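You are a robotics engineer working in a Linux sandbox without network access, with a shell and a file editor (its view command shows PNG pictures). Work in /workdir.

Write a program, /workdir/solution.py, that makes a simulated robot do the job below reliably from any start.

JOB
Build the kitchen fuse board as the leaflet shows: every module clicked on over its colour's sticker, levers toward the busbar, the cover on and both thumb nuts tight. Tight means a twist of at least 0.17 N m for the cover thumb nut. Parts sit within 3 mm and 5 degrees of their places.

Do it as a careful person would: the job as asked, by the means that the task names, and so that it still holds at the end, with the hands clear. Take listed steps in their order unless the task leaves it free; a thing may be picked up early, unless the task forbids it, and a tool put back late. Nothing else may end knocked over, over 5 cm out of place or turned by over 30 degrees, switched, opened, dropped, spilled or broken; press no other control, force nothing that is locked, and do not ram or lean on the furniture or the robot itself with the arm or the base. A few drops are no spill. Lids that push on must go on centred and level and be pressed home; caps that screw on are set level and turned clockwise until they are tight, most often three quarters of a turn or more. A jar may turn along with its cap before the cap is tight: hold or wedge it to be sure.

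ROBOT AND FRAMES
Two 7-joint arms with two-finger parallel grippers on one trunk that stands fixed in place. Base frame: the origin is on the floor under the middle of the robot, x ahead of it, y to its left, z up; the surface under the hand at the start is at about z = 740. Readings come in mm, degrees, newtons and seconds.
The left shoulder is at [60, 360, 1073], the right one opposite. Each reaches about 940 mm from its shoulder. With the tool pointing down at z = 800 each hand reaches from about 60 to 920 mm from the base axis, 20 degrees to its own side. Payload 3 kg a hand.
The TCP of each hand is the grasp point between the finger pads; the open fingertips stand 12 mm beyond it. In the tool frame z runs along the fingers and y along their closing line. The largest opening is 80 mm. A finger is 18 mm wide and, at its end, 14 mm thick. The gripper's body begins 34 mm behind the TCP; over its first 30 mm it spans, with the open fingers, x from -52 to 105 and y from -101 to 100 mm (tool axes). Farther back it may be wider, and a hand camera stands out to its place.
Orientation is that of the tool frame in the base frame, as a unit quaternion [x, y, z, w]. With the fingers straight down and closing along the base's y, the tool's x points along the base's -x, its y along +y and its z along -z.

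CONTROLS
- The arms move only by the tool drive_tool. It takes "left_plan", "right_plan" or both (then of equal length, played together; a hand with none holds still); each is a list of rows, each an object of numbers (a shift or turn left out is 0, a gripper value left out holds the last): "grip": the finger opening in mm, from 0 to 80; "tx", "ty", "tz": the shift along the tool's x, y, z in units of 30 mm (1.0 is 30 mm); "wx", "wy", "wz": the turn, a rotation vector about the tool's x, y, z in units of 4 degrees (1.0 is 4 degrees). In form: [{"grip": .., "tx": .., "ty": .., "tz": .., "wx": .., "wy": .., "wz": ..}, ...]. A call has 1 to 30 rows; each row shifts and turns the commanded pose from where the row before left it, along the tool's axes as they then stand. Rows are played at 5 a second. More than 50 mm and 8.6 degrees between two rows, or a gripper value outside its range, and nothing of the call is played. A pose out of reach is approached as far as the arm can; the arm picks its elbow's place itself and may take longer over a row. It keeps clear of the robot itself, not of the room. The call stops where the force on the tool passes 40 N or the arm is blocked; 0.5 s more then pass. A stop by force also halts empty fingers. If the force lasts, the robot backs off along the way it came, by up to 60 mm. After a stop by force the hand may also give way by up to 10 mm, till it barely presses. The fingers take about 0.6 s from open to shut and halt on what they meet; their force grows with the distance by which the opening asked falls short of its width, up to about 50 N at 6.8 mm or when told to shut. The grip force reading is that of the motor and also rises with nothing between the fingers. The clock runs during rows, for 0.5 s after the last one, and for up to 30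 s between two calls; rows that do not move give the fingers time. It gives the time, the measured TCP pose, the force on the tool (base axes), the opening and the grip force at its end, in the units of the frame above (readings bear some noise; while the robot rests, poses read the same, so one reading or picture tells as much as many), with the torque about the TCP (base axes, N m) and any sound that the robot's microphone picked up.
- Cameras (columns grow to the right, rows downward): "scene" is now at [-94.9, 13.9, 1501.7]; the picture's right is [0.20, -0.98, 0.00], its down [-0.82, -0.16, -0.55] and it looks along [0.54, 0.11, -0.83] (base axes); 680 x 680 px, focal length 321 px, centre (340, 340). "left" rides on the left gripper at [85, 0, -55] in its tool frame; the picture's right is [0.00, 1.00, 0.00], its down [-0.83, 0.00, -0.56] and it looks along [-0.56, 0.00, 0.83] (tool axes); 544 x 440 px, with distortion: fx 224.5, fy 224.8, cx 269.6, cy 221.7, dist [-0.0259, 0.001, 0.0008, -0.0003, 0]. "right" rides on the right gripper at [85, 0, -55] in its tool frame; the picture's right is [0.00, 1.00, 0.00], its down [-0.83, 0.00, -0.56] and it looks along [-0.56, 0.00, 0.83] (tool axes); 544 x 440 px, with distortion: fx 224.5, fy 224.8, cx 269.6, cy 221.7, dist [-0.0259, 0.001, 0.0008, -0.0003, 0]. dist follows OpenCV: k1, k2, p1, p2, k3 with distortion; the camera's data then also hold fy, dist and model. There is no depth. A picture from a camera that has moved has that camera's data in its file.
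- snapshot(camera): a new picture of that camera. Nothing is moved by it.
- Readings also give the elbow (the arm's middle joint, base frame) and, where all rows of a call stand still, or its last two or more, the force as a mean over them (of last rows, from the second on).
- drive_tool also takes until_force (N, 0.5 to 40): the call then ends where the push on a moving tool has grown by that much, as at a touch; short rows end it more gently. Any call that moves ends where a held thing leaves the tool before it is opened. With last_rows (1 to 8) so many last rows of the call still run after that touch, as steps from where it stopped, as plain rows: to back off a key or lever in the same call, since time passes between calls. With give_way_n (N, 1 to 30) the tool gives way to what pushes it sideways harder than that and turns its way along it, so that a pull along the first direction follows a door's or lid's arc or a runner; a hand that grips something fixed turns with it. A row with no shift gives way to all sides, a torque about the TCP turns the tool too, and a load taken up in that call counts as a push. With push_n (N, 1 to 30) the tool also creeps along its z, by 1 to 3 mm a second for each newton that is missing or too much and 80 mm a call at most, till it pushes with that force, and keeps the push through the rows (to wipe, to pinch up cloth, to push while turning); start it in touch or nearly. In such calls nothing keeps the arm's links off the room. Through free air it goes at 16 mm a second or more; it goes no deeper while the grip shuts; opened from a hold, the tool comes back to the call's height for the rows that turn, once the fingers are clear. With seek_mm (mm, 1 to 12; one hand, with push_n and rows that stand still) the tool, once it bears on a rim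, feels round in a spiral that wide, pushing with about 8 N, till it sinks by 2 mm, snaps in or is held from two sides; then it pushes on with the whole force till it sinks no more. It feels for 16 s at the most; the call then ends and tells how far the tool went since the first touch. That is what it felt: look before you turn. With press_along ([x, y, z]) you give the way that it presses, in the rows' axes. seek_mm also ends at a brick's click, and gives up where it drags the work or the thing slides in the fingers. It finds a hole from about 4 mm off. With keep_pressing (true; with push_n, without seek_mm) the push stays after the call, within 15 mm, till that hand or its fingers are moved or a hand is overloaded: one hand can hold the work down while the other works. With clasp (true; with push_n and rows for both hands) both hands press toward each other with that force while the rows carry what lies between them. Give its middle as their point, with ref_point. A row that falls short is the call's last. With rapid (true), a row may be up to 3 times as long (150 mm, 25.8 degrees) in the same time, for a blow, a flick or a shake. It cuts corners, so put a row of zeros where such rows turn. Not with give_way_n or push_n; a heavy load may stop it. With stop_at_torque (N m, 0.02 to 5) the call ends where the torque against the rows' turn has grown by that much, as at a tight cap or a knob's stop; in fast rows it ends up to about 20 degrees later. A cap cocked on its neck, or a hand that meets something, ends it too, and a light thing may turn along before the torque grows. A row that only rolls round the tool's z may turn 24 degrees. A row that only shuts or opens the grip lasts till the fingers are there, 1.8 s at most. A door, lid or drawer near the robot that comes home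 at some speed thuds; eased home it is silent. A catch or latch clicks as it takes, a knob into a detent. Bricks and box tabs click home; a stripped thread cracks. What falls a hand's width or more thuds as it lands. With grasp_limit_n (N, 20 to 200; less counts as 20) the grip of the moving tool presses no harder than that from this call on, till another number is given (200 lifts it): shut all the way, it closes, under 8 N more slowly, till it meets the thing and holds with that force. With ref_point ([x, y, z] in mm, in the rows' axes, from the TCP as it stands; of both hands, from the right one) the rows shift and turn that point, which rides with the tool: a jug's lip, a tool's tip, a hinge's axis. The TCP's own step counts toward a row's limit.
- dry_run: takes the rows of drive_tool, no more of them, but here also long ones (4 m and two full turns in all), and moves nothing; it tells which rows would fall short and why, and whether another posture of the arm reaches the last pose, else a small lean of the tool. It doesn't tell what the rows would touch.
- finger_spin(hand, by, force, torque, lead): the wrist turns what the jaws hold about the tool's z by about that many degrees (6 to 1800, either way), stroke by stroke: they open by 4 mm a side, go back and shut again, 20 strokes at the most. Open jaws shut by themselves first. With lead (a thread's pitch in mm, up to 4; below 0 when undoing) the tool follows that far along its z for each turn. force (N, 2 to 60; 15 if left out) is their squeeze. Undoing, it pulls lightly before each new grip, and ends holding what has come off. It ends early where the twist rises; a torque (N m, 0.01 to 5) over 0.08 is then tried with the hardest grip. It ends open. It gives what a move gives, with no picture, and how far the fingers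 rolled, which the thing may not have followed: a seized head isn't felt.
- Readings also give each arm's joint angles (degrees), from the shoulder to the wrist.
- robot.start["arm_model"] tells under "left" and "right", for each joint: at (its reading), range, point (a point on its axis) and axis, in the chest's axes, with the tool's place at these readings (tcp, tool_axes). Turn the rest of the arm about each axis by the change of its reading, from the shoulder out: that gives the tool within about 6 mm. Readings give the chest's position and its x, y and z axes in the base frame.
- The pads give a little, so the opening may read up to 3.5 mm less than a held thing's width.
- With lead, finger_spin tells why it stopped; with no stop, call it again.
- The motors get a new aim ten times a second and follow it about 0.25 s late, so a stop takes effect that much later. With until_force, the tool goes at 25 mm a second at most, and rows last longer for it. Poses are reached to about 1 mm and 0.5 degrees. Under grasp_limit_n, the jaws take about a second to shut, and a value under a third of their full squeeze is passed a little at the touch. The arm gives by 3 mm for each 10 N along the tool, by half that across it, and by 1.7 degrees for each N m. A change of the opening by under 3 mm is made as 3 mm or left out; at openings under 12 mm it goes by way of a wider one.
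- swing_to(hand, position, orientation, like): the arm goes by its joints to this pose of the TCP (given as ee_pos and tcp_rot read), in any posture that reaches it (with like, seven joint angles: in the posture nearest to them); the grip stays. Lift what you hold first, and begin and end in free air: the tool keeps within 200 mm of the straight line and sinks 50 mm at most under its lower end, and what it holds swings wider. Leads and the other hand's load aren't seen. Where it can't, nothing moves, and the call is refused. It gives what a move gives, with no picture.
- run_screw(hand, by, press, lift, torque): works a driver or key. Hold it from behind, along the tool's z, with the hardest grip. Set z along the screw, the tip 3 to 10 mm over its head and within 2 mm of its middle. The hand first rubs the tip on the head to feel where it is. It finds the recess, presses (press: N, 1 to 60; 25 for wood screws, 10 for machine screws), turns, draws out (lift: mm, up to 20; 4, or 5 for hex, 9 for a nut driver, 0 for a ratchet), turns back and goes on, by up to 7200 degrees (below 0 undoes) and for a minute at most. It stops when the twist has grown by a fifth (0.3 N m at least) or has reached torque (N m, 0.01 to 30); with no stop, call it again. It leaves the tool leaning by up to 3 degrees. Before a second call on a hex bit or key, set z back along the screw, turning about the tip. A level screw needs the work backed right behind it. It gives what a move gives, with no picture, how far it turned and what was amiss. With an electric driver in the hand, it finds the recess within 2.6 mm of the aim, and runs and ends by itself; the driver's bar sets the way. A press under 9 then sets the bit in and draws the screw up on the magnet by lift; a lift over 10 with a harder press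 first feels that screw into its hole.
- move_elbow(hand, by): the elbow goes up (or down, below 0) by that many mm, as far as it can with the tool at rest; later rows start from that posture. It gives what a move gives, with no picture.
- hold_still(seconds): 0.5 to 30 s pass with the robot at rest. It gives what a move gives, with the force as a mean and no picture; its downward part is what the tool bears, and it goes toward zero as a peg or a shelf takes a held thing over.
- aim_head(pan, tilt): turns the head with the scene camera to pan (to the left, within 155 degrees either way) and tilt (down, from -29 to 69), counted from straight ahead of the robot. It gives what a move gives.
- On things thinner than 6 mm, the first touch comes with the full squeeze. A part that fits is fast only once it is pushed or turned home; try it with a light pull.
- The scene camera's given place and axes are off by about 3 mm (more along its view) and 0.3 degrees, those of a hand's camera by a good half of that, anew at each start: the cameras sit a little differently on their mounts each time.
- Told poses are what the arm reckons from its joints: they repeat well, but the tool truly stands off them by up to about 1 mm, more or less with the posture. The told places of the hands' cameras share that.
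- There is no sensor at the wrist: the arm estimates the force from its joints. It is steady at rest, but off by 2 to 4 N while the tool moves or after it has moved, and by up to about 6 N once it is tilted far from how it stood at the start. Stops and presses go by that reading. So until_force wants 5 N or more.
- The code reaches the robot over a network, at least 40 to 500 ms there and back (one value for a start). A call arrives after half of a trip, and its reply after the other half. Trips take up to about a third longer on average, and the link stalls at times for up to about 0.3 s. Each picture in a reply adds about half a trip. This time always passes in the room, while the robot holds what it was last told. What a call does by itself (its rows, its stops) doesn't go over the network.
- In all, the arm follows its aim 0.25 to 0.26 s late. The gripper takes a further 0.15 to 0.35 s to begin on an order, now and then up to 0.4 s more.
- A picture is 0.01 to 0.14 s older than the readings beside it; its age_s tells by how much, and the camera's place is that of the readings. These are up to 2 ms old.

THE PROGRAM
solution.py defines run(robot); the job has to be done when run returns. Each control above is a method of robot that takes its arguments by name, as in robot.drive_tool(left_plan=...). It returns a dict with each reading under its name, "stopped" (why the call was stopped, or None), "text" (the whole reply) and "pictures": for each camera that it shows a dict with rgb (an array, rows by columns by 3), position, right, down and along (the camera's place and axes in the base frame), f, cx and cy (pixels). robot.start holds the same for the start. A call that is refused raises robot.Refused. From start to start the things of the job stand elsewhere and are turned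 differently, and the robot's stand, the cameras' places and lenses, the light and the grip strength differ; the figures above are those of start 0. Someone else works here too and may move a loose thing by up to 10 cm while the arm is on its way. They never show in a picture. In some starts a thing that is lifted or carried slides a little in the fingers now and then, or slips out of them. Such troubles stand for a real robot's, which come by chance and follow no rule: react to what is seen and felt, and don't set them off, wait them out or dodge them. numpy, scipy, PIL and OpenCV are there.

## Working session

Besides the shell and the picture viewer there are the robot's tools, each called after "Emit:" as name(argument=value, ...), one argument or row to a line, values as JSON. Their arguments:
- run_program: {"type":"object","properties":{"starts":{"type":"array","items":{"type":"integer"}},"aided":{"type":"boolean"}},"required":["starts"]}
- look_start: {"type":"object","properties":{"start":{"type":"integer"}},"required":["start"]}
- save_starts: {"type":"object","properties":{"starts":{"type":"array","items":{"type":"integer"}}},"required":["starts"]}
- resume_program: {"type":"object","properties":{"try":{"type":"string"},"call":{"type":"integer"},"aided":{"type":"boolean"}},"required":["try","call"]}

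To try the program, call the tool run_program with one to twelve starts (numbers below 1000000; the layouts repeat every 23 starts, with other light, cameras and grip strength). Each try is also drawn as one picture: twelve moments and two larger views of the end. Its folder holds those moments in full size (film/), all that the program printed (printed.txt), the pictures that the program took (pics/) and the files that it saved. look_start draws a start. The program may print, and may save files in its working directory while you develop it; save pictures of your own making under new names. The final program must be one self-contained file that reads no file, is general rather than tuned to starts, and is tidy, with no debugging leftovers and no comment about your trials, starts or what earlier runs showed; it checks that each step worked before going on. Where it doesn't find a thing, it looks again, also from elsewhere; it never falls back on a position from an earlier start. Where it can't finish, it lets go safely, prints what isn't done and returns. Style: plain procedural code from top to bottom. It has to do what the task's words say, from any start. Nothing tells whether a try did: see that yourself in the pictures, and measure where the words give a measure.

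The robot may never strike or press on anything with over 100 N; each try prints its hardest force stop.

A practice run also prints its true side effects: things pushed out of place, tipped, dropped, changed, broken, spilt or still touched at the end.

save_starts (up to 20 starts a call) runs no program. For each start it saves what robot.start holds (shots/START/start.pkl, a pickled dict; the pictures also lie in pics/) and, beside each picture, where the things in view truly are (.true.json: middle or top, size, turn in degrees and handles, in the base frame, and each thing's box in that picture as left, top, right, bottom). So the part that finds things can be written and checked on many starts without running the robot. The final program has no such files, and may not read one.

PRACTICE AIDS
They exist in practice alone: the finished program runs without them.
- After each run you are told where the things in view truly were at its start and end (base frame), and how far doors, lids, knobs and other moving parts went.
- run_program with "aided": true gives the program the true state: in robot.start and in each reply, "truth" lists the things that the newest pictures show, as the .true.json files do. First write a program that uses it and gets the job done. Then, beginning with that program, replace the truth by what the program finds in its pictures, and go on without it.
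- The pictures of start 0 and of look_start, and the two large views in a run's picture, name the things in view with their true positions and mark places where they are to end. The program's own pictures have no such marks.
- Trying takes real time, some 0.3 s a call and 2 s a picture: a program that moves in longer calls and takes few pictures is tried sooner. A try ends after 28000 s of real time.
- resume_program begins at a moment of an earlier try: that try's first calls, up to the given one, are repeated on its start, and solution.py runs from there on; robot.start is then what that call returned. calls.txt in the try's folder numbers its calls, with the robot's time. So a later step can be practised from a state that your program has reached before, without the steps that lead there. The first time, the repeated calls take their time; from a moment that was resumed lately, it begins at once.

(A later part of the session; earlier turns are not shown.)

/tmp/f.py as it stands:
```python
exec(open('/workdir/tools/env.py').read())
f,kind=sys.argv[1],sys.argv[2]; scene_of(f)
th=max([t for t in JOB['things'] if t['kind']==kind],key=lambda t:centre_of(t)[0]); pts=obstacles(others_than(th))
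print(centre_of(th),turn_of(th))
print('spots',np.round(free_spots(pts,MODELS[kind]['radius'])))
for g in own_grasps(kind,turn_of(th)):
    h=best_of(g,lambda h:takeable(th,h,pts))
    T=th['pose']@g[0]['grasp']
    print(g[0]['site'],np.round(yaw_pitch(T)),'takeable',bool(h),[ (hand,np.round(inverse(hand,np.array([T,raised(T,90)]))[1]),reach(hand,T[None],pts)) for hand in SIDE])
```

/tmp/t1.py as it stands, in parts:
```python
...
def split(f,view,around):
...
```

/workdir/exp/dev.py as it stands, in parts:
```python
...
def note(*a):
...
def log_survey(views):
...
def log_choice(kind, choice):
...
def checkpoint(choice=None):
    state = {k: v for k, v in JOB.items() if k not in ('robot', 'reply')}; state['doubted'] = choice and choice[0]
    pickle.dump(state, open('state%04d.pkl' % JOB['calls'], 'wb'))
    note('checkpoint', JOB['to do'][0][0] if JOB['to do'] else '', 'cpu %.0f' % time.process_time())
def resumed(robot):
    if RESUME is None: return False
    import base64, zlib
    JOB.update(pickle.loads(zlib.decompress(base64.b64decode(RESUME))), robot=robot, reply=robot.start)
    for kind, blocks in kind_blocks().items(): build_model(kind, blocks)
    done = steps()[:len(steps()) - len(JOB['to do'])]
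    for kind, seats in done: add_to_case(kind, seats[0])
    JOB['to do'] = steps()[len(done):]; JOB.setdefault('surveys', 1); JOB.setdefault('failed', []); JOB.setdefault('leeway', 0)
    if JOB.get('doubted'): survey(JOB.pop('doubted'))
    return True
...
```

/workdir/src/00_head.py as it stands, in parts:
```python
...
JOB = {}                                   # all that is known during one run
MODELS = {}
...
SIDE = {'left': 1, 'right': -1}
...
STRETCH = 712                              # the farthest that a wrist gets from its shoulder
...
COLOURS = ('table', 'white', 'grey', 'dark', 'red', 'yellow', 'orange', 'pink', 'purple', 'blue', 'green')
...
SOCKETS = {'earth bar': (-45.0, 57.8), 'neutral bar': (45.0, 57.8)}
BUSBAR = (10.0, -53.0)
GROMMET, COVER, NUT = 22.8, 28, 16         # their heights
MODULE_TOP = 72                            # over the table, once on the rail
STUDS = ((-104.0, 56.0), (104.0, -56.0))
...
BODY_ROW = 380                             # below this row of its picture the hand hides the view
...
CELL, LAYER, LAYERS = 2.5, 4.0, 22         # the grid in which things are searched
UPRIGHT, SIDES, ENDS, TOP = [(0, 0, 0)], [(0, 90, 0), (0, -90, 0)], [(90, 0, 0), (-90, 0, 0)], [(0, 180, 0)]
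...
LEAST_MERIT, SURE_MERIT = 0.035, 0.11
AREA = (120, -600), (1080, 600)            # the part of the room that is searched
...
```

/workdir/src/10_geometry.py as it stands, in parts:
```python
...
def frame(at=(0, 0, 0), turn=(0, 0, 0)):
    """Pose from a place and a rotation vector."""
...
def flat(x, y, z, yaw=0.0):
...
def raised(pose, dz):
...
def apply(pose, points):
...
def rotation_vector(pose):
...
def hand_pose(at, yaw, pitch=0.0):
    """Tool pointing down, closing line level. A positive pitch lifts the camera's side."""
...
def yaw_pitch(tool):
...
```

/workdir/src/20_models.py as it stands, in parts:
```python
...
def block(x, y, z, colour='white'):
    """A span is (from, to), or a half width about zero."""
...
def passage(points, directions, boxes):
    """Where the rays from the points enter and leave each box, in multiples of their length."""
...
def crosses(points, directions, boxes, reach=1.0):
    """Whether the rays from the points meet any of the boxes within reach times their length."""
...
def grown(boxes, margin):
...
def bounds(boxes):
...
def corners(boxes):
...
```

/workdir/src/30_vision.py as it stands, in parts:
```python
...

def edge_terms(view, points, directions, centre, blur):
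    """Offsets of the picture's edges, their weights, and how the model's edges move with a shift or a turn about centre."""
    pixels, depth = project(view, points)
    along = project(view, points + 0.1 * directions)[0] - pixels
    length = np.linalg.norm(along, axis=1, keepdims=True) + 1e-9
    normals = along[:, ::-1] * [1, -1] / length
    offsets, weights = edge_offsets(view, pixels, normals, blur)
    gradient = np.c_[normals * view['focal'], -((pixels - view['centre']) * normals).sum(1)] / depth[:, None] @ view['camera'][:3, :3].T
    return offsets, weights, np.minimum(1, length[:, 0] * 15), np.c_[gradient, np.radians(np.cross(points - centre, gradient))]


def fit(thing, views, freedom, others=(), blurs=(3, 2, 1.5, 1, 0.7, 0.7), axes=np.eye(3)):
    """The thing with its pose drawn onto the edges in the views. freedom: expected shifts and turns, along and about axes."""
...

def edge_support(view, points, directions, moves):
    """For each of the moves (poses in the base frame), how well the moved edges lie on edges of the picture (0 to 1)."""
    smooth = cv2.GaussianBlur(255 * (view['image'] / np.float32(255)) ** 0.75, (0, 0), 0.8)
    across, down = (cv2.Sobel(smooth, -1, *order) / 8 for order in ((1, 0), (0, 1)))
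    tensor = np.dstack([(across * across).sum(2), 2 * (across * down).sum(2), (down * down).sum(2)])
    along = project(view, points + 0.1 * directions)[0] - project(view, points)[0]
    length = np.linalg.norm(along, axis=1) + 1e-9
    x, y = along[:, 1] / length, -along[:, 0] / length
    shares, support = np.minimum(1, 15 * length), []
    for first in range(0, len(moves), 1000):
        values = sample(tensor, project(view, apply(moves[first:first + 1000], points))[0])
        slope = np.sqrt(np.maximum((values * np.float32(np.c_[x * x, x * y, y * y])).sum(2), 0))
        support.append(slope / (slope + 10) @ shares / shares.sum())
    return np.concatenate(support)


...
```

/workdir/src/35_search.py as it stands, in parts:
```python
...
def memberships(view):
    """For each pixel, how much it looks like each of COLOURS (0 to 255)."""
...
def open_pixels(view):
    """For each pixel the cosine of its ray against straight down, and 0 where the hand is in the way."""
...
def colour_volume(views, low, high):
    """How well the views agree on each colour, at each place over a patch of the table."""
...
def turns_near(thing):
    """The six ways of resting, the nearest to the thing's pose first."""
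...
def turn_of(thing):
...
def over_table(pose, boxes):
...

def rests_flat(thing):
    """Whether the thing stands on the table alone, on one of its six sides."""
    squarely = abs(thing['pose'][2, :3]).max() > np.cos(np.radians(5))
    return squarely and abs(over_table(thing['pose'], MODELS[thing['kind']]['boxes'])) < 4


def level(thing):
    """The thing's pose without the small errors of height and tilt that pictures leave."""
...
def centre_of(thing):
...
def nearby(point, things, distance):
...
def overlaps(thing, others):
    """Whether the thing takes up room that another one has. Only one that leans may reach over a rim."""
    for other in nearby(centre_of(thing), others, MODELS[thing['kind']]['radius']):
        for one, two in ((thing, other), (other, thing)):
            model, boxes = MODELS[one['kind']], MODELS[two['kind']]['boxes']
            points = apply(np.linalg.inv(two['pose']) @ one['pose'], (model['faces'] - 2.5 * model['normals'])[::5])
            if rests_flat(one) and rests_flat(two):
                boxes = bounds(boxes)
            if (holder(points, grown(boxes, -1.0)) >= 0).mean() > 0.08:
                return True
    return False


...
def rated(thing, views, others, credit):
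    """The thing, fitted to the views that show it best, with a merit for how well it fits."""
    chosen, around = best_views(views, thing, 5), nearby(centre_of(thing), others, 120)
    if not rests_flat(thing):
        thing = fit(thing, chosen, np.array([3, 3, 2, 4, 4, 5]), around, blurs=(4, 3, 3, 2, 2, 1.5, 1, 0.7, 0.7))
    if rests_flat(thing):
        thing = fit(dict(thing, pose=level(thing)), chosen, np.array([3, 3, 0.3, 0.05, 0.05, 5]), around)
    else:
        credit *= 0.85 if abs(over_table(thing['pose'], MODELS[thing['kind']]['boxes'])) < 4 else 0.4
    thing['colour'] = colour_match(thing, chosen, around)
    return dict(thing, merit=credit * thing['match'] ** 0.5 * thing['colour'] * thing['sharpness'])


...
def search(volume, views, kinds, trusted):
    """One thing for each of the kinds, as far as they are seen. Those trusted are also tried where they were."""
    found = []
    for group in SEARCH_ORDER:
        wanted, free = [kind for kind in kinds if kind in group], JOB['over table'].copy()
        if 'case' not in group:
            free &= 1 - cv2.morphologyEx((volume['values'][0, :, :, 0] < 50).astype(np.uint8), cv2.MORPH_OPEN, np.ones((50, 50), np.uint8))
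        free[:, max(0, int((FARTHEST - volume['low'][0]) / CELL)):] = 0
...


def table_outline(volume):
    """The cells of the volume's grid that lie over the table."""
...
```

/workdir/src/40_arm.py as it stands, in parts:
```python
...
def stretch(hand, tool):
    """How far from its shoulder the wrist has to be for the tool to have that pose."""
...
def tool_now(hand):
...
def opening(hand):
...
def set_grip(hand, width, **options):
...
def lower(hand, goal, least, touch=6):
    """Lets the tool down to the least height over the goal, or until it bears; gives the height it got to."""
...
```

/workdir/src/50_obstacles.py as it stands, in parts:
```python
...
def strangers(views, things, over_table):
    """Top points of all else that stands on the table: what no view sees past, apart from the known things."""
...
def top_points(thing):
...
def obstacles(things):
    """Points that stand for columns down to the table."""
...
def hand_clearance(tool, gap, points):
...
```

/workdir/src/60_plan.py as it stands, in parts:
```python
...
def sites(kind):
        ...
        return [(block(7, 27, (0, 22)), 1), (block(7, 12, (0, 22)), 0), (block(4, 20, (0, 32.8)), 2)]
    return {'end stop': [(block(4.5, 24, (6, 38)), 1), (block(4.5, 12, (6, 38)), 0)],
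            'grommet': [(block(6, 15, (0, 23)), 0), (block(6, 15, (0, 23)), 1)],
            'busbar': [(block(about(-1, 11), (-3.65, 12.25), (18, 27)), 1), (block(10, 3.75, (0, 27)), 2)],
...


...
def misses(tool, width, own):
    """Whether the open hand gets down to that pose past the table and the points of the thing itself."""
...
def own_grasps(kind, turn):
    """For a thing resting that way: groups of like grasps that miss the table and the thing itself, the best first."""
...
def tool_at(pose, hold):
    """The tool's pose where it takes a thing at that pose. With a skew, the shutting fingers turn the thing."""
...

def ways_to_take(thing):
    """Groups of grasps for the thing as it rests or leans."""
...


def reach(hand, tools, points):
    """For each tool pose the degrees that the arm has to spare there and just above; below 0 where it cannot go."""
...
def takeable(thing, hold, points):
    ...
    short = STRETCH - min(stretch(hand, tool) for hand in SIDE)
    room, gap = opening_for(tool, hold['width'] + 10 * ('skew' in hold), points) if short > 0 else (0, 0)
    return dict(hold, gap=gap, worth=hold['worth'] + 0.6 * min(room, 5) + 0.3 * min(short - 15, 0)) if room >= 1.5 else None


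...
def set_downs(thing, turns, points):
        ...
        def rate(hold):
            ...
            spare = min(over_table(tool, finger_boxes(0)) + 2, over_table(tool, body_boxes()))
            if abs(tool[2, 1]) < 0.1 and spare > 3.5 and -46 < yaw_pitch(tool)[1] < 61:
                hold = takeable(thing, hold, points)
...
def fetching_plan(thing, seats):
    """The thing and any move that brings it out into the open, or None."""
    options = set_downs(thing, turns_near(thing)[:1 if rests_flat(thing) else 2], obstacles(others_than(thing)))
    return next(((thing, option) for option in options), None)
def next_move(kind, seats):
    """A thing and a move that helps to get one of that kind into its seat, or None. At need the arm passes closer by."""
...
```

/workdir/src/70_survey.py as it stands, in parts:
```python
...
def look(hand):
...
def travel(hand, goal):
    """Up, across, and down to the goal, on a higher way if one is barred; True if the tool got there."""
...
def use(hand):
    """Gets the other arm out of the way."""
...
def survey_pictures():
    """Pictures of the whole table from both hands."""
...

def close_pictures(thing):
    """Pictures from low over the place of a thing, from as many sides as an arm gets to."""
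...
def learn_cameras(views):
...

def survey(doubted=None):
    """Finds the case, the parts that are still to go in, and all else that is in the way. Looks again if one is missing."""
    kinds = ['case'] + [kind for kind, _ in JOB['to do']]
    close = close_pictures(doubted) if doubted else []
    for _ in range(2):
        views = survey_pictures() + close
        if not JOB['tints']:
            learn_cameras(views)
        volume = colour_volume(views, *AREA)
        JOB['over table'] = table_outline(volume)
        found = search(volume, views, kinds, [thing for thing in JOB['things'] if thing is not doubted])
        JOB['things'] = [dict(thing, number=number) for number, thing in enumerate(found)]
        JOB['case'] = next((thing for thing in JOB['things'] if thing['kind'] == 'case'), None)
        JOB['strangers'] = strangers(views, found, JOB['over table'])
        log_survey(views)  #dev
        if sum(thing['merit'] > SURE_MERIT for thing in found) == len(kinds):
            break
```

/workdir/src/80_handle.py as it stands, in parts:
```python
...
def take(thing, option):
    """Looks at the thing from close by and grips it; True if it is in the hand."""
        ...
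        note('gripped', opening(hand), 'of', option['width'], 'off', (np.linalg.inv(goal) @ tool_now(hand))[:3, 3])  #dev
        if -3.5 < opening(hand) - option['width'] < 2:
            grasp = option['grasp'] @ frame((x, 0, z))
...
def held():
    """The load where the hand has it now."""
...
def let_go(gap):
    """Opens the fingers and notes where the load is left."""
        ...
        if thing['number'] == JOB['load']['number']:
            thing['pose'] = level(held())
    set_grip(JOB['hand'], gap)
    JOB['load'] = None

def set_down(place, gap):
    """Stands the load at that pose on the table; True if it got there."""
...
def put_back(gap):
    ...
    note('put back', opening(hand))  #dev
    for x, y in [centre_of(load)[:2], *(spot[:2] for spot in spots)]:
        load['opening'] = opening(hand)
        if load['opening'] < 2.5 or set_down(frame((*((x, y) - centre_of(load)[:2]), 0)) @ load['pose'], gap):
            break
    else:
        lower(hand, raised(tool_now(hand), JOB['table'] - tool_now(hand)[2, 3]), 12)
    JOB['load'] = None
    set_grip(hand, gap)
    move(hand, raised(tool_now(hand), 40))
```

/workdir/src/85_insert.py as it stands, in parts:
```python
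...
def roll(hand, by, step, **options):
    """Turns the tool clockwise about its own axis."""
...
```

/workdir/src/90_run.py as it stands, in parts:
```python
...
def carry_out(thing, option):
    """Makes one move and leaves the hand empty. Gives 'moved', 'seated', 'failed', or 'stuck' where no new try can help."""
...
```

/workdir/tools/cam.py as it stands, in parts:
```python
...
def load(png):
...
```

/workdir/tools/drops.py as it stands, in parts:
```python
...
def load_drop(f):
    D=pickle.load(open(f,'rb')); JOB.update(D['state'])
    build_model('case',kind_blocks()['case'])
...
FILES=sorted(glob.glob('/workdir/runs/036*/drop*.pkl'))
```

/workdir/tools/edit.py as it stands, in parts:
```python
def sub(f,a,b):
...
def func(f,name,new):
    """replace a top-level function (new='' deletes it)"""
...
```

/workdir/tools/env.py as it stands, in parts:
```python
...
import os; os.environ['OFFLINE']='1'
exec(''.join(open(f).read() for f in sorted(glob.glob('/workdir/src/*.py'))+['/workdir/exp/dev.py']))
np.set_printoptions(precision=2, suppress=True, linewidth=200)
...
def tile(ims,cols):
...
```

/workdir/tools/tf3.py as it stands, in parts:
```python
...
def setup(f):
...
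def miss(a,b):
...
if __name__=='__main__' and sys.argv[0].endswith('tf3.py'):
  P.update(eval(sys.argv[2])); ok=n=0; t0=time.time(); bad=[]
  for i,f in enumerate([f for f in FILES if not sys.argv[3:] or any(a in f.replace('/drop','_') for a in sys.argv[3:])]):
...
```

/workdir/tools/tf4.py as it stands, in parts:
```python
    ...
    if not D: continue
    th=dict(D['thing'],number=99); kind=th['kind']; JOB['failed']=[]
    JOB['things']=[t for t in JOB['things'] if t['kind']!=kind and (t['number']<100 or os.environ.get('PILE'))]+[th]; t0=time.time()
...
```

View /workdir/view/f.png

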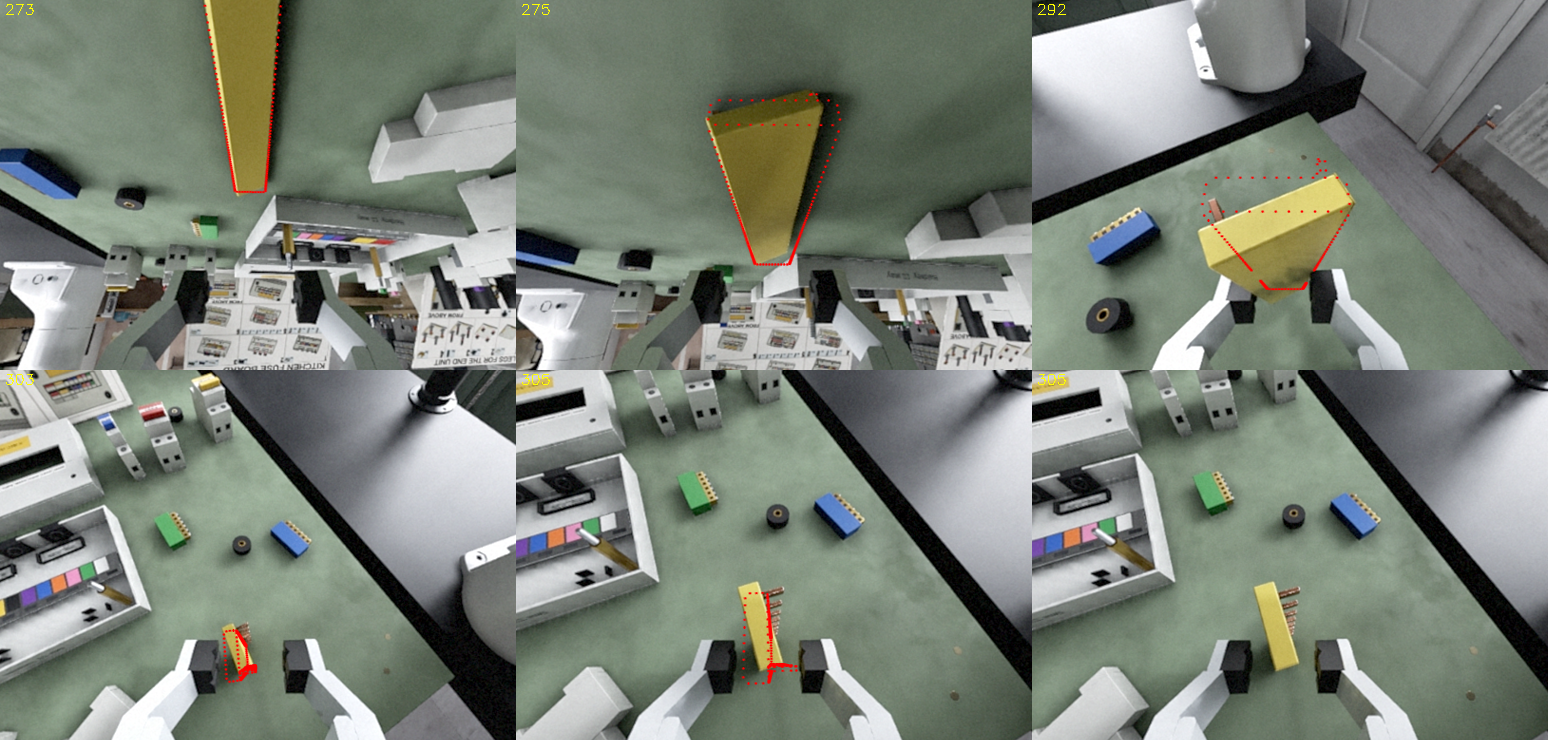

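```bash
cd /workdir && export OMP_NUM_THREADS=1; cat > src/37_fallen.py <<'E'

# ---------------------------------------------------------------- finding a thing that has fallen, however it lies

def cells_of(points):
    """Row and column indices into maps of the table."""
    cells = np.clip((points[..., :2] - AREA[0]) / CELL + 0.5, 0, np.array(JOB['over table'].shape[::-1]) - 1).astype(np.int32)
    return cells[..., 1], cells[..., 0]


def height_map(points):
    heights = np.full(JOB['over table'].shape, JOB['table'], np.float32)
    np.maximum.at(heights, cells_of(points), points[:, 2])
    return cv2.morphologyEx(heights, cv2.MORPH_CLOSE, np.ones((3, 3), np.uint8))


def foreseen(view, things):
    """The depth and the colour (-1: unknown) that each pixel of the halved picture has if only those things are there."""
    rows, columns = np.indices((BODY_ROW // 2, view['image'].shape[1] // 2)).reshape(2, -1) * 2 + 0.5
    rays = np.c_[(np.c_[columns, rows] - view['centre']) / view['focal'], 0 * rows + 1] @ view['camera'][:3, :3].T
    eye, inland = view['camera'][:3, 3], cv2.erode(JOB['over table'], np.ones((9, 9), np.uint8), borderValue=0)
    depths = (JOB['table'] - eye[2]) / np.minimum(rays[:, 2], -0.01)
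    paints = np.where(inland[cells_of(eye + depths[:, None] * rays)], 0, -1)
    for thing in things:
        model, start, ways = MODELS[thing['kind']], apply(np.linalg.inv(thing['pose']), [eye]), rays @ thing['pose'][:3, :3]
        near = np.flatnonzero(crosses(start, ways, bounds(model['boxes']), np.inf))
        enter, leave = passage(start, ways[near], model['boxes'])
        enter[enter >= leave] = np.inf
        nearer = enter.min(1) < depths[near]
        depths[near[nearer]], paints[near[nearer]] = enter.min(1)[nearer], model['colours'][enter.argmin(1)][nearer]
    tops = cv2.dilate(height_map(JOB['fixtures']), np.ones((5, 5), np.uint8))
    for share in np.linspace(0.3, 0.99, 24):
        points = eye + share * depths[:, None] * rays
        paints[tops[cells_of(points)] > points[:, 2]] = -1
    return depths.reshape(BODY_ROW // 2, -1) * (open_pixels(view)[:BODY_ROW:2, ::2] > 0), paints.reshape(BODY_ROW // 2, -1)


def clues(view, things):
    """Depths, and what speaks for one more thing: how much better each colour fits, and edges in four directions; coarse and fine."""
    depths, paints = foreseen(view, things)
    likeness = cv2.resize(memberships(view)[:BODY_ROW], depths.shape[::-1]) / np.float32(255)
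    likeness[..., 1] = likeness[..., 1:3].max(2)
    explained = (cv2.dilate(np.uint8(paints[..., None] == np.arange(len(COLOURS))), np.ones((2, 2), np.uint8)) * likeness).max(2)
    across, down = (slopes[:BODY_ROW] for slopes in gradients(view))
    slopes = np.dstack([np.linalg.norm(down * np.cos(turn) - across * np.sin(turn), axis=2) for turn in np.radians([0, 45, 90, 135])])
    edges = cv2.resize(np.float32(slopes / (slopes + 10)), depths.shape[::-1])
    values = np.dstack([likeness - np.maximum(explained, 0.25)[..., None] - 0.5 * edges.max(2, keepdims=True), 2 * edges - np.roll(edges, 2, 2) - 0.2])
    values[paints < 0] = np.minimum(values[paints < 0], 0)
    coarse = cv2.GaussianBlur(values, (0, 0), 1.5) + np.float32(0.1) * (paints >= 0)[..., None]
    return [(np.pad(depths, 1), np.pad(layers, ((1, 1), (1, 1), (0, 0)))) for layers in (coarse, values)]


def probes(kind, count):
    """So many points on a thing's faces and on its edges, with their weights as seen from each of the eight corners of space."""
    model, random = MODELS[kind], np.random.default_rng(0)
    shares = np.bincount(model['paints'])[model['paints']] ** -0.5 * ((kind != 'cover') | (model['normals'][:, 2] >= 0))
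    faces, edges = random.choice(len(shares), count, p=shares / shares.sum()), random.permutation(len(model['edges']))[:count]
    points = np.concatenate([model['faces'][faces], model['edges'][edges]])
    shown = [~crosses(points, way, grown(model['boxes'], -0.1), np.inf) for way in corners(np.array([[-1, -1.1, -1.2], [1, 1.1, 1.2]]))]
    return points - model['middle'], model['paints'][faces], model['directions'][edges], np.array(shown) / np.float32(count)


def support(turns, places, probe, views, maps, heights):
    """How much the clues speak for a thing with each of those turns and middles, less how far it sinks into what is there."""
    offsets, paints, directions, weights = probe
    points = np.float32(offsets @ np.swapaxes(turns, 1, 2) + places[:, None])
    ways, total = np.float32(directions @ np.swapaxes(turns, 1, 2)), 0
    for view, (depths, values) in zip(views, maps):
        eye, axes = np.float32(view['camera'][:3, 3]), np.float32(view['camera'][:3, :3])
        local, along = (points - eye) @ axes, ways @ axes
        depth = np.maximum(local[..., 2], 1)
        x, y = local[..., 0] / depth, local[..., 1] / depth
        slant = np.arctan2(along[..., 1] - y[:, len(paints):] * along[..., 2], along[..., 0] - x[:, len(paints):] * along[..., 2])
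        layers = np.c_[np.tile(paints, (len(turns), 1)), len(COLOURS) + np.int32(slant * 4 / np.pi + 4.5) % 4]
        column, row = (np.int32(np.clip((ray * view['focal'] + middle) / 2 + 1.25, 0, size - 1))
                       for ray, middle, size in zip((x, y), view['centre'], depths.shape[::-1]))
        pixels, corner = row * depths.shape[1] + column, (((eye - places)[:, None] @ turns)[:, 0] > 0) @ (1, 2, 4)
        total += (values.take(pixels * values.shape[2] + layers) * (depth < depths.take(pixels) + 2) * weights[corner]).sum(1)
    return total / len(views) - 0.3 * np.clip(heights[cells_of(points)] - points[..., 2] - 2, 0, 8).mean(1)


def first_guesses(kind, near, scene, random, count):
    """Turns and middles that put a thing of that kind, roughly on one of its sides, where its main colour shows."""
    model = MODELS[kind]
    places = np.append(near[:2], 0) + random.uniform((-220, -220, 4), (220, 220, 50), (150000, 3))
    places[:, 2] += scene[-1][cells_of(places)]
    ball = 4 * np.r_[np.eye(3), -np.eye(3)], np.full(6, np.bincount(model['paints']).argmax()), np.zeros((0, 3)), np.full((8, 6), 1 / 6)
    scores = support(np.tile(np.eye(3), (len(places), 1, 1)), places, ball, *scene) + random.gumbel(0, 0.05, len(places))
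    rests = Rotation.from_rotvec(random.choice(UPRIGHT if kind == 'cover' else UPRIGHT + SIDES + ENDS + TOP, count), degrees=True)
    tilts = Rotation.from_rotvec(random.normal(size=(count, 3)) * random.uniform(0, 40, (count, 1)), degrees=True)
    turns = (Rotation.from_euler('z', random.uniform(0, 360, (count, 1)), degrees=True) * tilts * rests).as_matrix()
    offsets = (turns @ (random.choice(model['faces'], count) - model['middle'])[..., None])[..., 0]
    return turns, random.choice(places[np.argsort(-scores)[:1500]], count) - offsets * (0.9 if kind == 'cover' else 0.4)


def fallen(kind, near, views, others):
    """Things of that kind as they may lie near that place, on or against anything: the best guesses, varied again and again."""
    model, random = MODELS[kind], np.random.default_rng(JOB['surveys'])
    heights = height_map(np.concatenate([JOB['fixtures'], *map(top_points, others)]))
    coarse, fine = ((views, maps, heights) for maps in zip(*(clues(view, others) for view in views)))
    turns, places = first_guesses(kind, near, coarse, random, 50000)
    scores, size = support(turns, places, probes(kind, 30), *coarse), (model['radius'] / 50) ** 0.5
    for stage, count in enumerate((1200, 900, 600, 450, 300, 200, 140, 110, 80, 60, 40, 30)):
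        best, tries = np.argsort(-scores)[:count], 12000 // count
        steps = random.normal(size=(count, tries, 6)) * random.uniform(0.2, 1.3, (count, tries, 1)) * 0.87 ** stage
        steps[:, 0], turns = 0, np.repeat(turns[best, None], tries, 1)
        if stage > 5:
            turns[:, 1::4] = turns[:, 1::4] @ random.choice(Rotation.create_group('O').as_matrix(), turns[:, 1::4].shape[:2])
        turns = Rotation.from_rotvec(14 / size * steps[..., 3:].reshape(-1, 3), degrees=True).as_matrix() @ turns.reshape(-1, 3, 3)
        places = (places[best, None] + 6 * size * steps[..., :3]).reshape(-1, 3)
        scores = support(turns, places, probes(kind, 100 if stage > 5 else 40), *(fine if stage > 5 else coarse))
        best = scores.reshape(count, -1).argmax(1) + tries * np.arange(count)
        turns, places, scores = turns[best], places[best], scores[best]
    things = []
    for k in np.argsort(-scores):
        pose = frame(places[k], rotation_vector(turns[k])) @ frame(-model['middle'])
        if scores[k] > max(0.1, 0.75 * scores.max()) and all(np.abs(pose - thing['pose'])[:3].max() > 15 for thing in things):
            things.append({'kind': kind, 'pose': pose, 'match': min(1.0, 2 * scores[k]), 'fallen': True})
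    note('fallen', kind, [(centre_of(t).round(), round(float(t['match']) / 2, 2)) for t in things[:4]], 'best %.2f' % scores.max())  #dev
    return things[:4]
E
python - <<'E'
exec(open('/workdir/tools/edit.py').read())
import os; os.chdir('/workdir/src')
sub('30_vision.py','''def edge_support(view, points, directions, moves):
    """For each of the moves (poses in the base frame), how well the moved edges lie on edges of the picture (0 to 1)."""
    smooth = cv2.GaussianBlur(255 * (view['image'] / np.float32(255)) ** 0.75, (0, 0), 0.8)
    across, down = (cv2.Sobel(smooth, -1, *order) / 8 for order in ((1, 0), (0, 1)))
''','''def gradients(view):
    smooth = cv2.GaussianBlur(255 * (view['image'] / np.float32(255)) ** 0.75, (0, 0), 0.8)
    return [cv2.Sobel(smooth, -1, *order) / 8 for order in ((1, 0), (0, 1))]


def edge_support(view, points, directions, moves):
    """For each of the moves (poses in the base frame), how well the moved edges lie on edges of the picture (0 to 1)."""
    across, down = gradients(view)
''')
func('35_search.py','rests_flat','''
def rests_flat(thing):
    """Whether the thing stands on the table alone, on one of its six sides."""
    squarely = abs(thing['pose'][2, :3]).max() > np.cos(np.radians(5))
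    in_case = 'fallen' in thing and JOB['case'] and (abs(apply(np.linalg.inv(JOB['case']['pose']), [centre_of(thing)])[0, :2]) < CASE).all()
    return squarely and not in_case and abs(over_table(thing['pose'], MODELS[thing['kind']]['boxes'])) < 4
''')
sub('00_head.py',"BUSBAR = (10.0, -53.0)\n","BUSBAR = (10.0, -53.0)\nCASE = (125, 80)                           # half its length and width\n")
sub('35_search.py','''    """Whether the thing takes up room that another one has. Only one that leans may reach over a rim."""
    for other in nearby(centre_of(thing), others, MODELS[thing['kind']]['radius']):
        for one, two in ((thing, other), (other, thing)):
''','''    """Whether the thing takes up room that another one has. Only one that leans may reach over a rim, and the cover is hollow."""
    for other in nearby(centre_of(thing), others, MODELS[thing['kind']]['radius']):
        for one, two in ((thing, other), (other, thing)):
''')
sub('35_search.py','''                boxes = bounds(boxes)
            if (holder''','''                boxes = bounds(boxes)
            elif {one['kind'], two['kind']} == {'case', 'cover'}:
                continue
            if (holder''')
sub('35_search.py','''    if not rests_flat(thing):
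        thing = fit(thing, chosen, np.array([3, 3, 2, 4, 4, 5]), around, blurs=(4, 3, 3, 2, 2, 1.5, 1, 0.7, 0.7))''','''    if not rests_flat(thing):
        thing = fit(thing, chosen, np.array([3, 3, 2, 4, 4, 5]), around, blurs=(4, 3, 3, 2, 2, 1.5, 1, 0.7, 0.7)[3 * ('fallen' in thing):])''')
sub('35_search.py','''    else:
        credit *= 0.85 if abs(over''','''    elif 'fallen' not in thing:
        credit *= 0.85 if abs(over''')
func('70_survey.py','close_pictures','''
def close_pictures(place):
    """Pictures from low over that place, from as many sides as an arm gets to."""
    points, centre = obstacles(JOB['things']), np.append(place[:2], JOB['table'] + 65)
    tools = np.array([hand_pose(centre, yaw, pitch) @ frame((0, 0, -130)) for yaw in range(0, 360, 30) for pitch in (0, 25, -25, 45)])
    roomy = np.array([hand_clearance(raised(tool, -10), 80, points) >= 12 for tool in tools])
    usable = {hand: tools[roomy & (reach(hand, tools, points) > 8)] for hand in SIDE}
    hand = max(SIDE, key=lambda hand: len(usable[hand]))
    if not len(usable[hand]):
        return []
    eyes = (usable[hand] @ JOB['mounts'][hand])[:, :3, 3] - centre
    wishes = [apply(flat(0, 0, 0, 45 * k), [(-140, 0, 130) if k % 2 else (-80, 0, 180)]) for k in range(8)]
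    chosen = dict.fromkeys(np.linalg.norm(eyes - wish, axis=1).argmin() for wish in wishes)
    use(hand)
    set_grip(hand, 80)
    return [look(hand) for index in chosen if travel(hand, usable[hand][index])]
''')
func('70_survey.py','survey','''
def survey(doubted=None):
    """Finds the case, the parts that are still to go in, and all else that is in the way. Looks again if one is missing."""
    kinds = ['case'] + [kind for kind, _ in JOB['to do']]
    close = close_pictures(centre_of(doubted)) if doubted else []
    for _ in range(2):
        views = survey_pictures() + close
        if not JOB['tints']:
            learn_cameras(views)
        volume = colour_volume(views, *AREA)
        JOB['over table'] = table_outline(volume)
        trusted = [thing for thing in JOB['things'] if thing is not doubted]
        if close:
            trusted += fallen(doubted['kind'], centre_of(doubted), close, [thing for thing in trusted if thing['merit'] > SURE_MERIT])
        found = search(volume, views, kinds, trusted)
        JOB['things'] = [dict(thing, number=number) for number, thing in enumerate(found)]
        JOB['case'] = next((thing for thing in JOB['things'] if thing['kind'] == 'case'), None)
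        JOB['strangers'] = strangers(views, found, JOB['over table'])
        log_survey(views)  #dev
        if sum(thing['merit'] > SURE_MERIT for thing in found) == len(kinds):
            break
    JOB.setdefault('fixtures', JOB['strangers'])
''')
func('60_plan.py','ways_to_take','''
def levelled(thing, hold):
    """The hold with a level closing line, which takes a leaning thing by two of its edges."""
    tool = thing['pose'] @ hold['grasp']
    drop = hold['width'] / 2 * abs(tool[2, 1])
    return dict(hold, grasp=np.linalg.inv(thing['pose']) @ raised(hand_pose(tool[:3, 3], *yaw_pitch(tool)), -drop), worth=hold['worth'] - 3, slant=drop)


def ways_to_take(thing):
    """Groups of grasps for the thing as it rests or leans."""
    if not rests_flat(thing):
        own, groups = top_points(thing), [group for turn in turns_near(thing)[:3] for group in own_grasps(thing['kind'], turn)]
        groups += [[levelled(thing, hold) for hold in group] for group in groups if 0.1 < abs((thing['pose'] @ group[0]['grasp'])[2, 1]) < 0.5]
        return [[hold for hold in group if misses(thing['pose'] @ hold['grasp'], hold['width'] + hold.get('slant', 0) / 2, own)] for group in groups]
    groups = own_grasps(thing['kind'], turn_of(thing))
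    far = min(stretch(hand, hand_pose(centre_of(thing), 0)) for hand in SIDE) > STRETCH + 40
    return groups + [[dict(hold, skew=skew, worth=hold['worth'] - 4) for hold in group]
                     for skew in ((15, -15) if far else ()) for group in groups if group[0]['site'] == 0 and group[0]['width'] < 55]
''')
sub('60_plan.py',"hold['width'] + 10 * ('skew' in hold), points)","hold['width'] + 10 * ('skew' in hold) + hold.get('slant', 0) / 2, points)")
sub('60_plan.py',"if abs(tool[2, 1]) < 0.1 and spare","if abs(tool[2, 1]) < (0.5 if 'slant' in hold else 0.1) and spare")
sub('60_plan.py',"turns_near(thing)[:1 if rests_flat(thing) else 2]","turns_near(thing)[:1 if rests_flat(thing) else 3]")
sub('60_plan.py',"(block(4.5, 12, (6, 38)), 0)],","(block(4.5, 12, (6, 38)), 0), (block(4.5, 8, (6, 38)), 2)],")
sub('60_plan.py',"'grommet': [(block(6, 15, (0, 23)), 0), (block(6, 15, (0, 23)), 1)],","'grommet': [(block(6, 15, (0, 23)), axis) for axis in range(3)],")
sub('80_handle.py',"if -3.5 < opening(hand) - option['width'] < 2:","if abs(opening(hand) - option['width'] + 0.75) < 2.75 + option.get('slant', 0) / 2:")
sub('80_handle.py','''    for x, y in [centre_of(load)[:2], *(spot[:2] for spot in spots)]:
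        load['opening'] = opening(hand)
        if load['opening'] < 2.5 or set_down(frame((*((x, y) - centre_of(load)[:2]), 0)) @ load['pose'], gap):
            break
    else:
        lower(hand, raised(tool_now(hand), JOB['table'] - tool_now(hand)[2, 3]), 12)
    JOB['load'] = None
    set_grip(hand, gap)
''','''    for x, y in [centre_of(load)[:2], *(spot[:2] for spot in spots)]:
        load['opening'] = opening(hand)
        if load['opening'] < 2.5 or set_down(frame((*((x, y) - centre_of(load)[:2]), 0)) @ load['pose'], gap):
            break
    else:
        lower(hand, raised(tool_now(hand), JOB['table'] - tool_now(hand)[2, 3]), 12)
    if JOB['load']:
        let_go(gap)
''')
sub('80_handle.py','''            thing['pose'] = level(held())
''','''            thing['pose'] = level(held())
            JOB['left last'] = dict(thing)
''')
func('90_run.py','install','''
def doubted_thing(kind, choice):
    """What to look for from close by after a setback: the thing itself if it was seen well, else one where a thing last left the hand."""
    thing = choice[0] if choice else next((thing for thing in JOB['things'] if thing['kind'] == kind), None)
    if thing and thing['merit'] > SURE_MERIT or 'left last' not in JOB:
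        return thing
    aside = flat(0, 0, 0, 137 * JOB['surveys']) @ frame((70, 0, 0))
    return {'kind': kind, 'pose': frame(centre_of(JOB['left last']) + aside[:3, 3])}


def install(kind, seats):
    """Gets a thing of that kind into its seat, looking round anew after each failure; True once it is there."""
    JOB['failed'], setbacks = [], 0
    for _ in range(30):
        choice = JOB['case'] and next_move(kind, seats)
        log_choice(kind, choice)  #dev
        start = choice and (choice[1]['hand'], tool_at(choice[0]['pose'], choice[1]))
        outcome = carry_out(*choice) if choice else 'failed'
        if outcome not in ('seated', 'moved'): print(JOB['calls'], kind, outcome)  #dev
        if outcome == 'failed':
            setbacks += 1 if choice else 2
            if setbacks > 9:
                break
            JOB['failed'] += [start] if choice else []
            checkpoint(doubted_thing(kind, choice))  #dev
            survey(doubted_thing(kind, choice))
        elif outcome != 'moved':
            return outcome == 'seated'
    return False
''')
sub('../exp/dev.py',"state['doubted'] = choice and choice[0]","state['doubted'] = choice")
sub('../exp/dev.py',"JOB.setdefault('leeway', 0)","JOB.setdefault('leeway', 0); JOB.setdefault('fixtures', JOB['strangers'])")
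sub('../tools/drops.py',"JOB.update(D['state'])","JOB.update(D['state']); JOB['fixtures']=pickle.load(open(glob.glob('/workdir/runs/0*_start%s/state00*.pkl'%f.split('start')[1][:2])[0],'rb'))['strangers']")
s=open('../tools/tf3.py').read()
s=s[:s.index("  P.update(eval")]+'''  ok=n=0; t0=time.time(); bad=[]; note=lambda *a:0; M=[]
  for i,f in enumerate([f for f in FILES if not sys.argv[3:] or any(a in f.replace('/drop','_') for a in sys.argv[3:])]):
    if sys.argv[1]!='x' and i%2!=int(sys.argv[1]): continue
    D=setup(f)
    if not D: continue
    JOB['surveys']=int(sys.argv[2])
    R=[rated(r,D['views'],JOB['things'],1.15) for r in fallen(D['lost']['kind'],centre_of(D['lost']),D['views'],JOB['things'])]; n+=1
    R=[r for r in R if not overlaps(r,JOB['things'])]
    if not R: bad.append(D['name']+' none'); continue
    r=max(R,key=lambda r:r['merit']); e=miss(r,D['thing']); ok+=e<4; M+=[r['merit']]*int(e<4)
    if e>=4: bad.append('%s %s %.2f/%.2f merit %.2f d%.0f e%.0f'%(D['name'],r['kind'][:5],r['match']/2,D['thing']['score'],r['merit'],np.linalg.norm(centre_of(r)-centre_of(D['thing'])),e))
  print(ok,'of',n,'%.0fs each;'%((time.time()-t0)/n),'; '.join(bad),np.sort(M)[:5])
'''
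open('../tools/tf3.py','w').write(s)
sub('../tools/tf4.py',"th=dict(D['thing'],number=99)","th=dict(D['thing'],number=99,fallen=True)")
E
./build.sh; (timeout 570 python tools/tf3.py 0 1 & timeout 570 python tools/tf3.py 1 1; wait)
```

```text
Traceback (most recent call last):
  File "/workdir/tools/tf3.py", line 19, in <module>
    D=setup(f)
  File "/workdir/tools/tf3.py", line 7, in setup
    D=load_drop(f); g=GT.get(D['name'])
  File "<string>", line 4, in load_drop
IndexError: list index out of range
Traceback (most recent call last):
  File "/workdir/tools/tf3.py", line 19, in <module>
    D=setup(f)
  File "/workdir/tools/tf3.py", line 7, in setup
    D=load_drop(f); g=GT.get(D['name'])
  File "<string>", line 4, in load_drop
IndexError: list index out of range
```

```bash
cd /workdir; ls; wc -l src/*; cat tools/drops.py; cat build.sh
```

```text
__pycache__
build.sh
exp
pics
runs
shots
solution.py
src
src_bak1
src_bak2
src_bak3
src_bak4
start0
tools
view
    68 src/00_head.py
    39 src/10_geometry.py
   177 src/20_models.py
   167 src/30_vision.py
   305 src/35_search.py
   119 src/37_fallen.py
   192 src/40_arm.py
   122 src/50_obstacles.py
   288 src/60_plan.py
   141 src/70_survey.py
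   105 src/80_handle.py
   285 src/85_insert.py
    72 src/90_run.py
  2080 total
exec(open('/workdir/tools/env.py').read())
KIND['cover thumb nut']='nut'
def load_drop(f):
    D=pickle.load(open(f,'rb')); JOB.update(D['state']); JOB['fixtures']=pickle.load(open(glob.glob('/workdir/runs/0*_start%s/state00*.pkl'%f.split('start')[1][:2])[0],'rb'))['strangers']
    build_model('case',kind_blocks()['case'])
    for k,seats in steps()[:len(steps())-len(JOB['to do'])]: add_to_case(k,seats[0])
    for v in D['views']: v['image']=cv2.imdecode(v['image'],1)
    D['name']=f.split('start')[1].replace('/drop','_')[:-4]
    c=[t for t in D['truth'] if KIND.get(t['name'])==D['lost']['kind'] or D['lost']['kind'].endswith(' bar') and D['lost']['kind'] in t['name']]
    D['true']=min(c,key=lambda t:np.linalg.norm(centre_of(D['lost'])[:2]-t['centre'][:2])) if c else None
    return D
def crop(view,point,size=200,mm=170):
    uv,d=project(view,np.array([point])); half=mm/2*view['focal']/d[0]; s=size/2/half
    return cv2.warpAffine((255*(view['image']/255)**.8).astype(np.uint8),np.array([[s,0,-s*(uv[0,0]-half)],[0,s,-s*(uv[0,1]-half)]]),(size,size),flags=cv2.INTER_CUBIC),lambda P:(project(view,P)[0]-uv[0]+half)*s
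FILES=sorted(glob.glob('/workdir/runs/036*/drop*.pkl'))
#!/bin/bash
# ./build.sh [exp files]   dev build;  RES=runs/x/stateNNNN.pkl ./build.sh ... embeds a state;  ./build.sh final
cd /workdir
if [ "$1" = final ]; then cat src/*.py | python tools/strip.py > solution.py
else cat src/*.py exp/dev.py > solution.py; for f in "$@"; do cat exp/$f.py >> solution.py; done
  if [ -n "$RES" ]; then python -c "import base64,zlib;print('RESUME =',base64.b64encode(zlib.compress(open('$RES','rb').read())))" >> solution.py; fi
fi
python -m py_compile solution.py; python -m pyflakes solution.py 2>/dev/null
```

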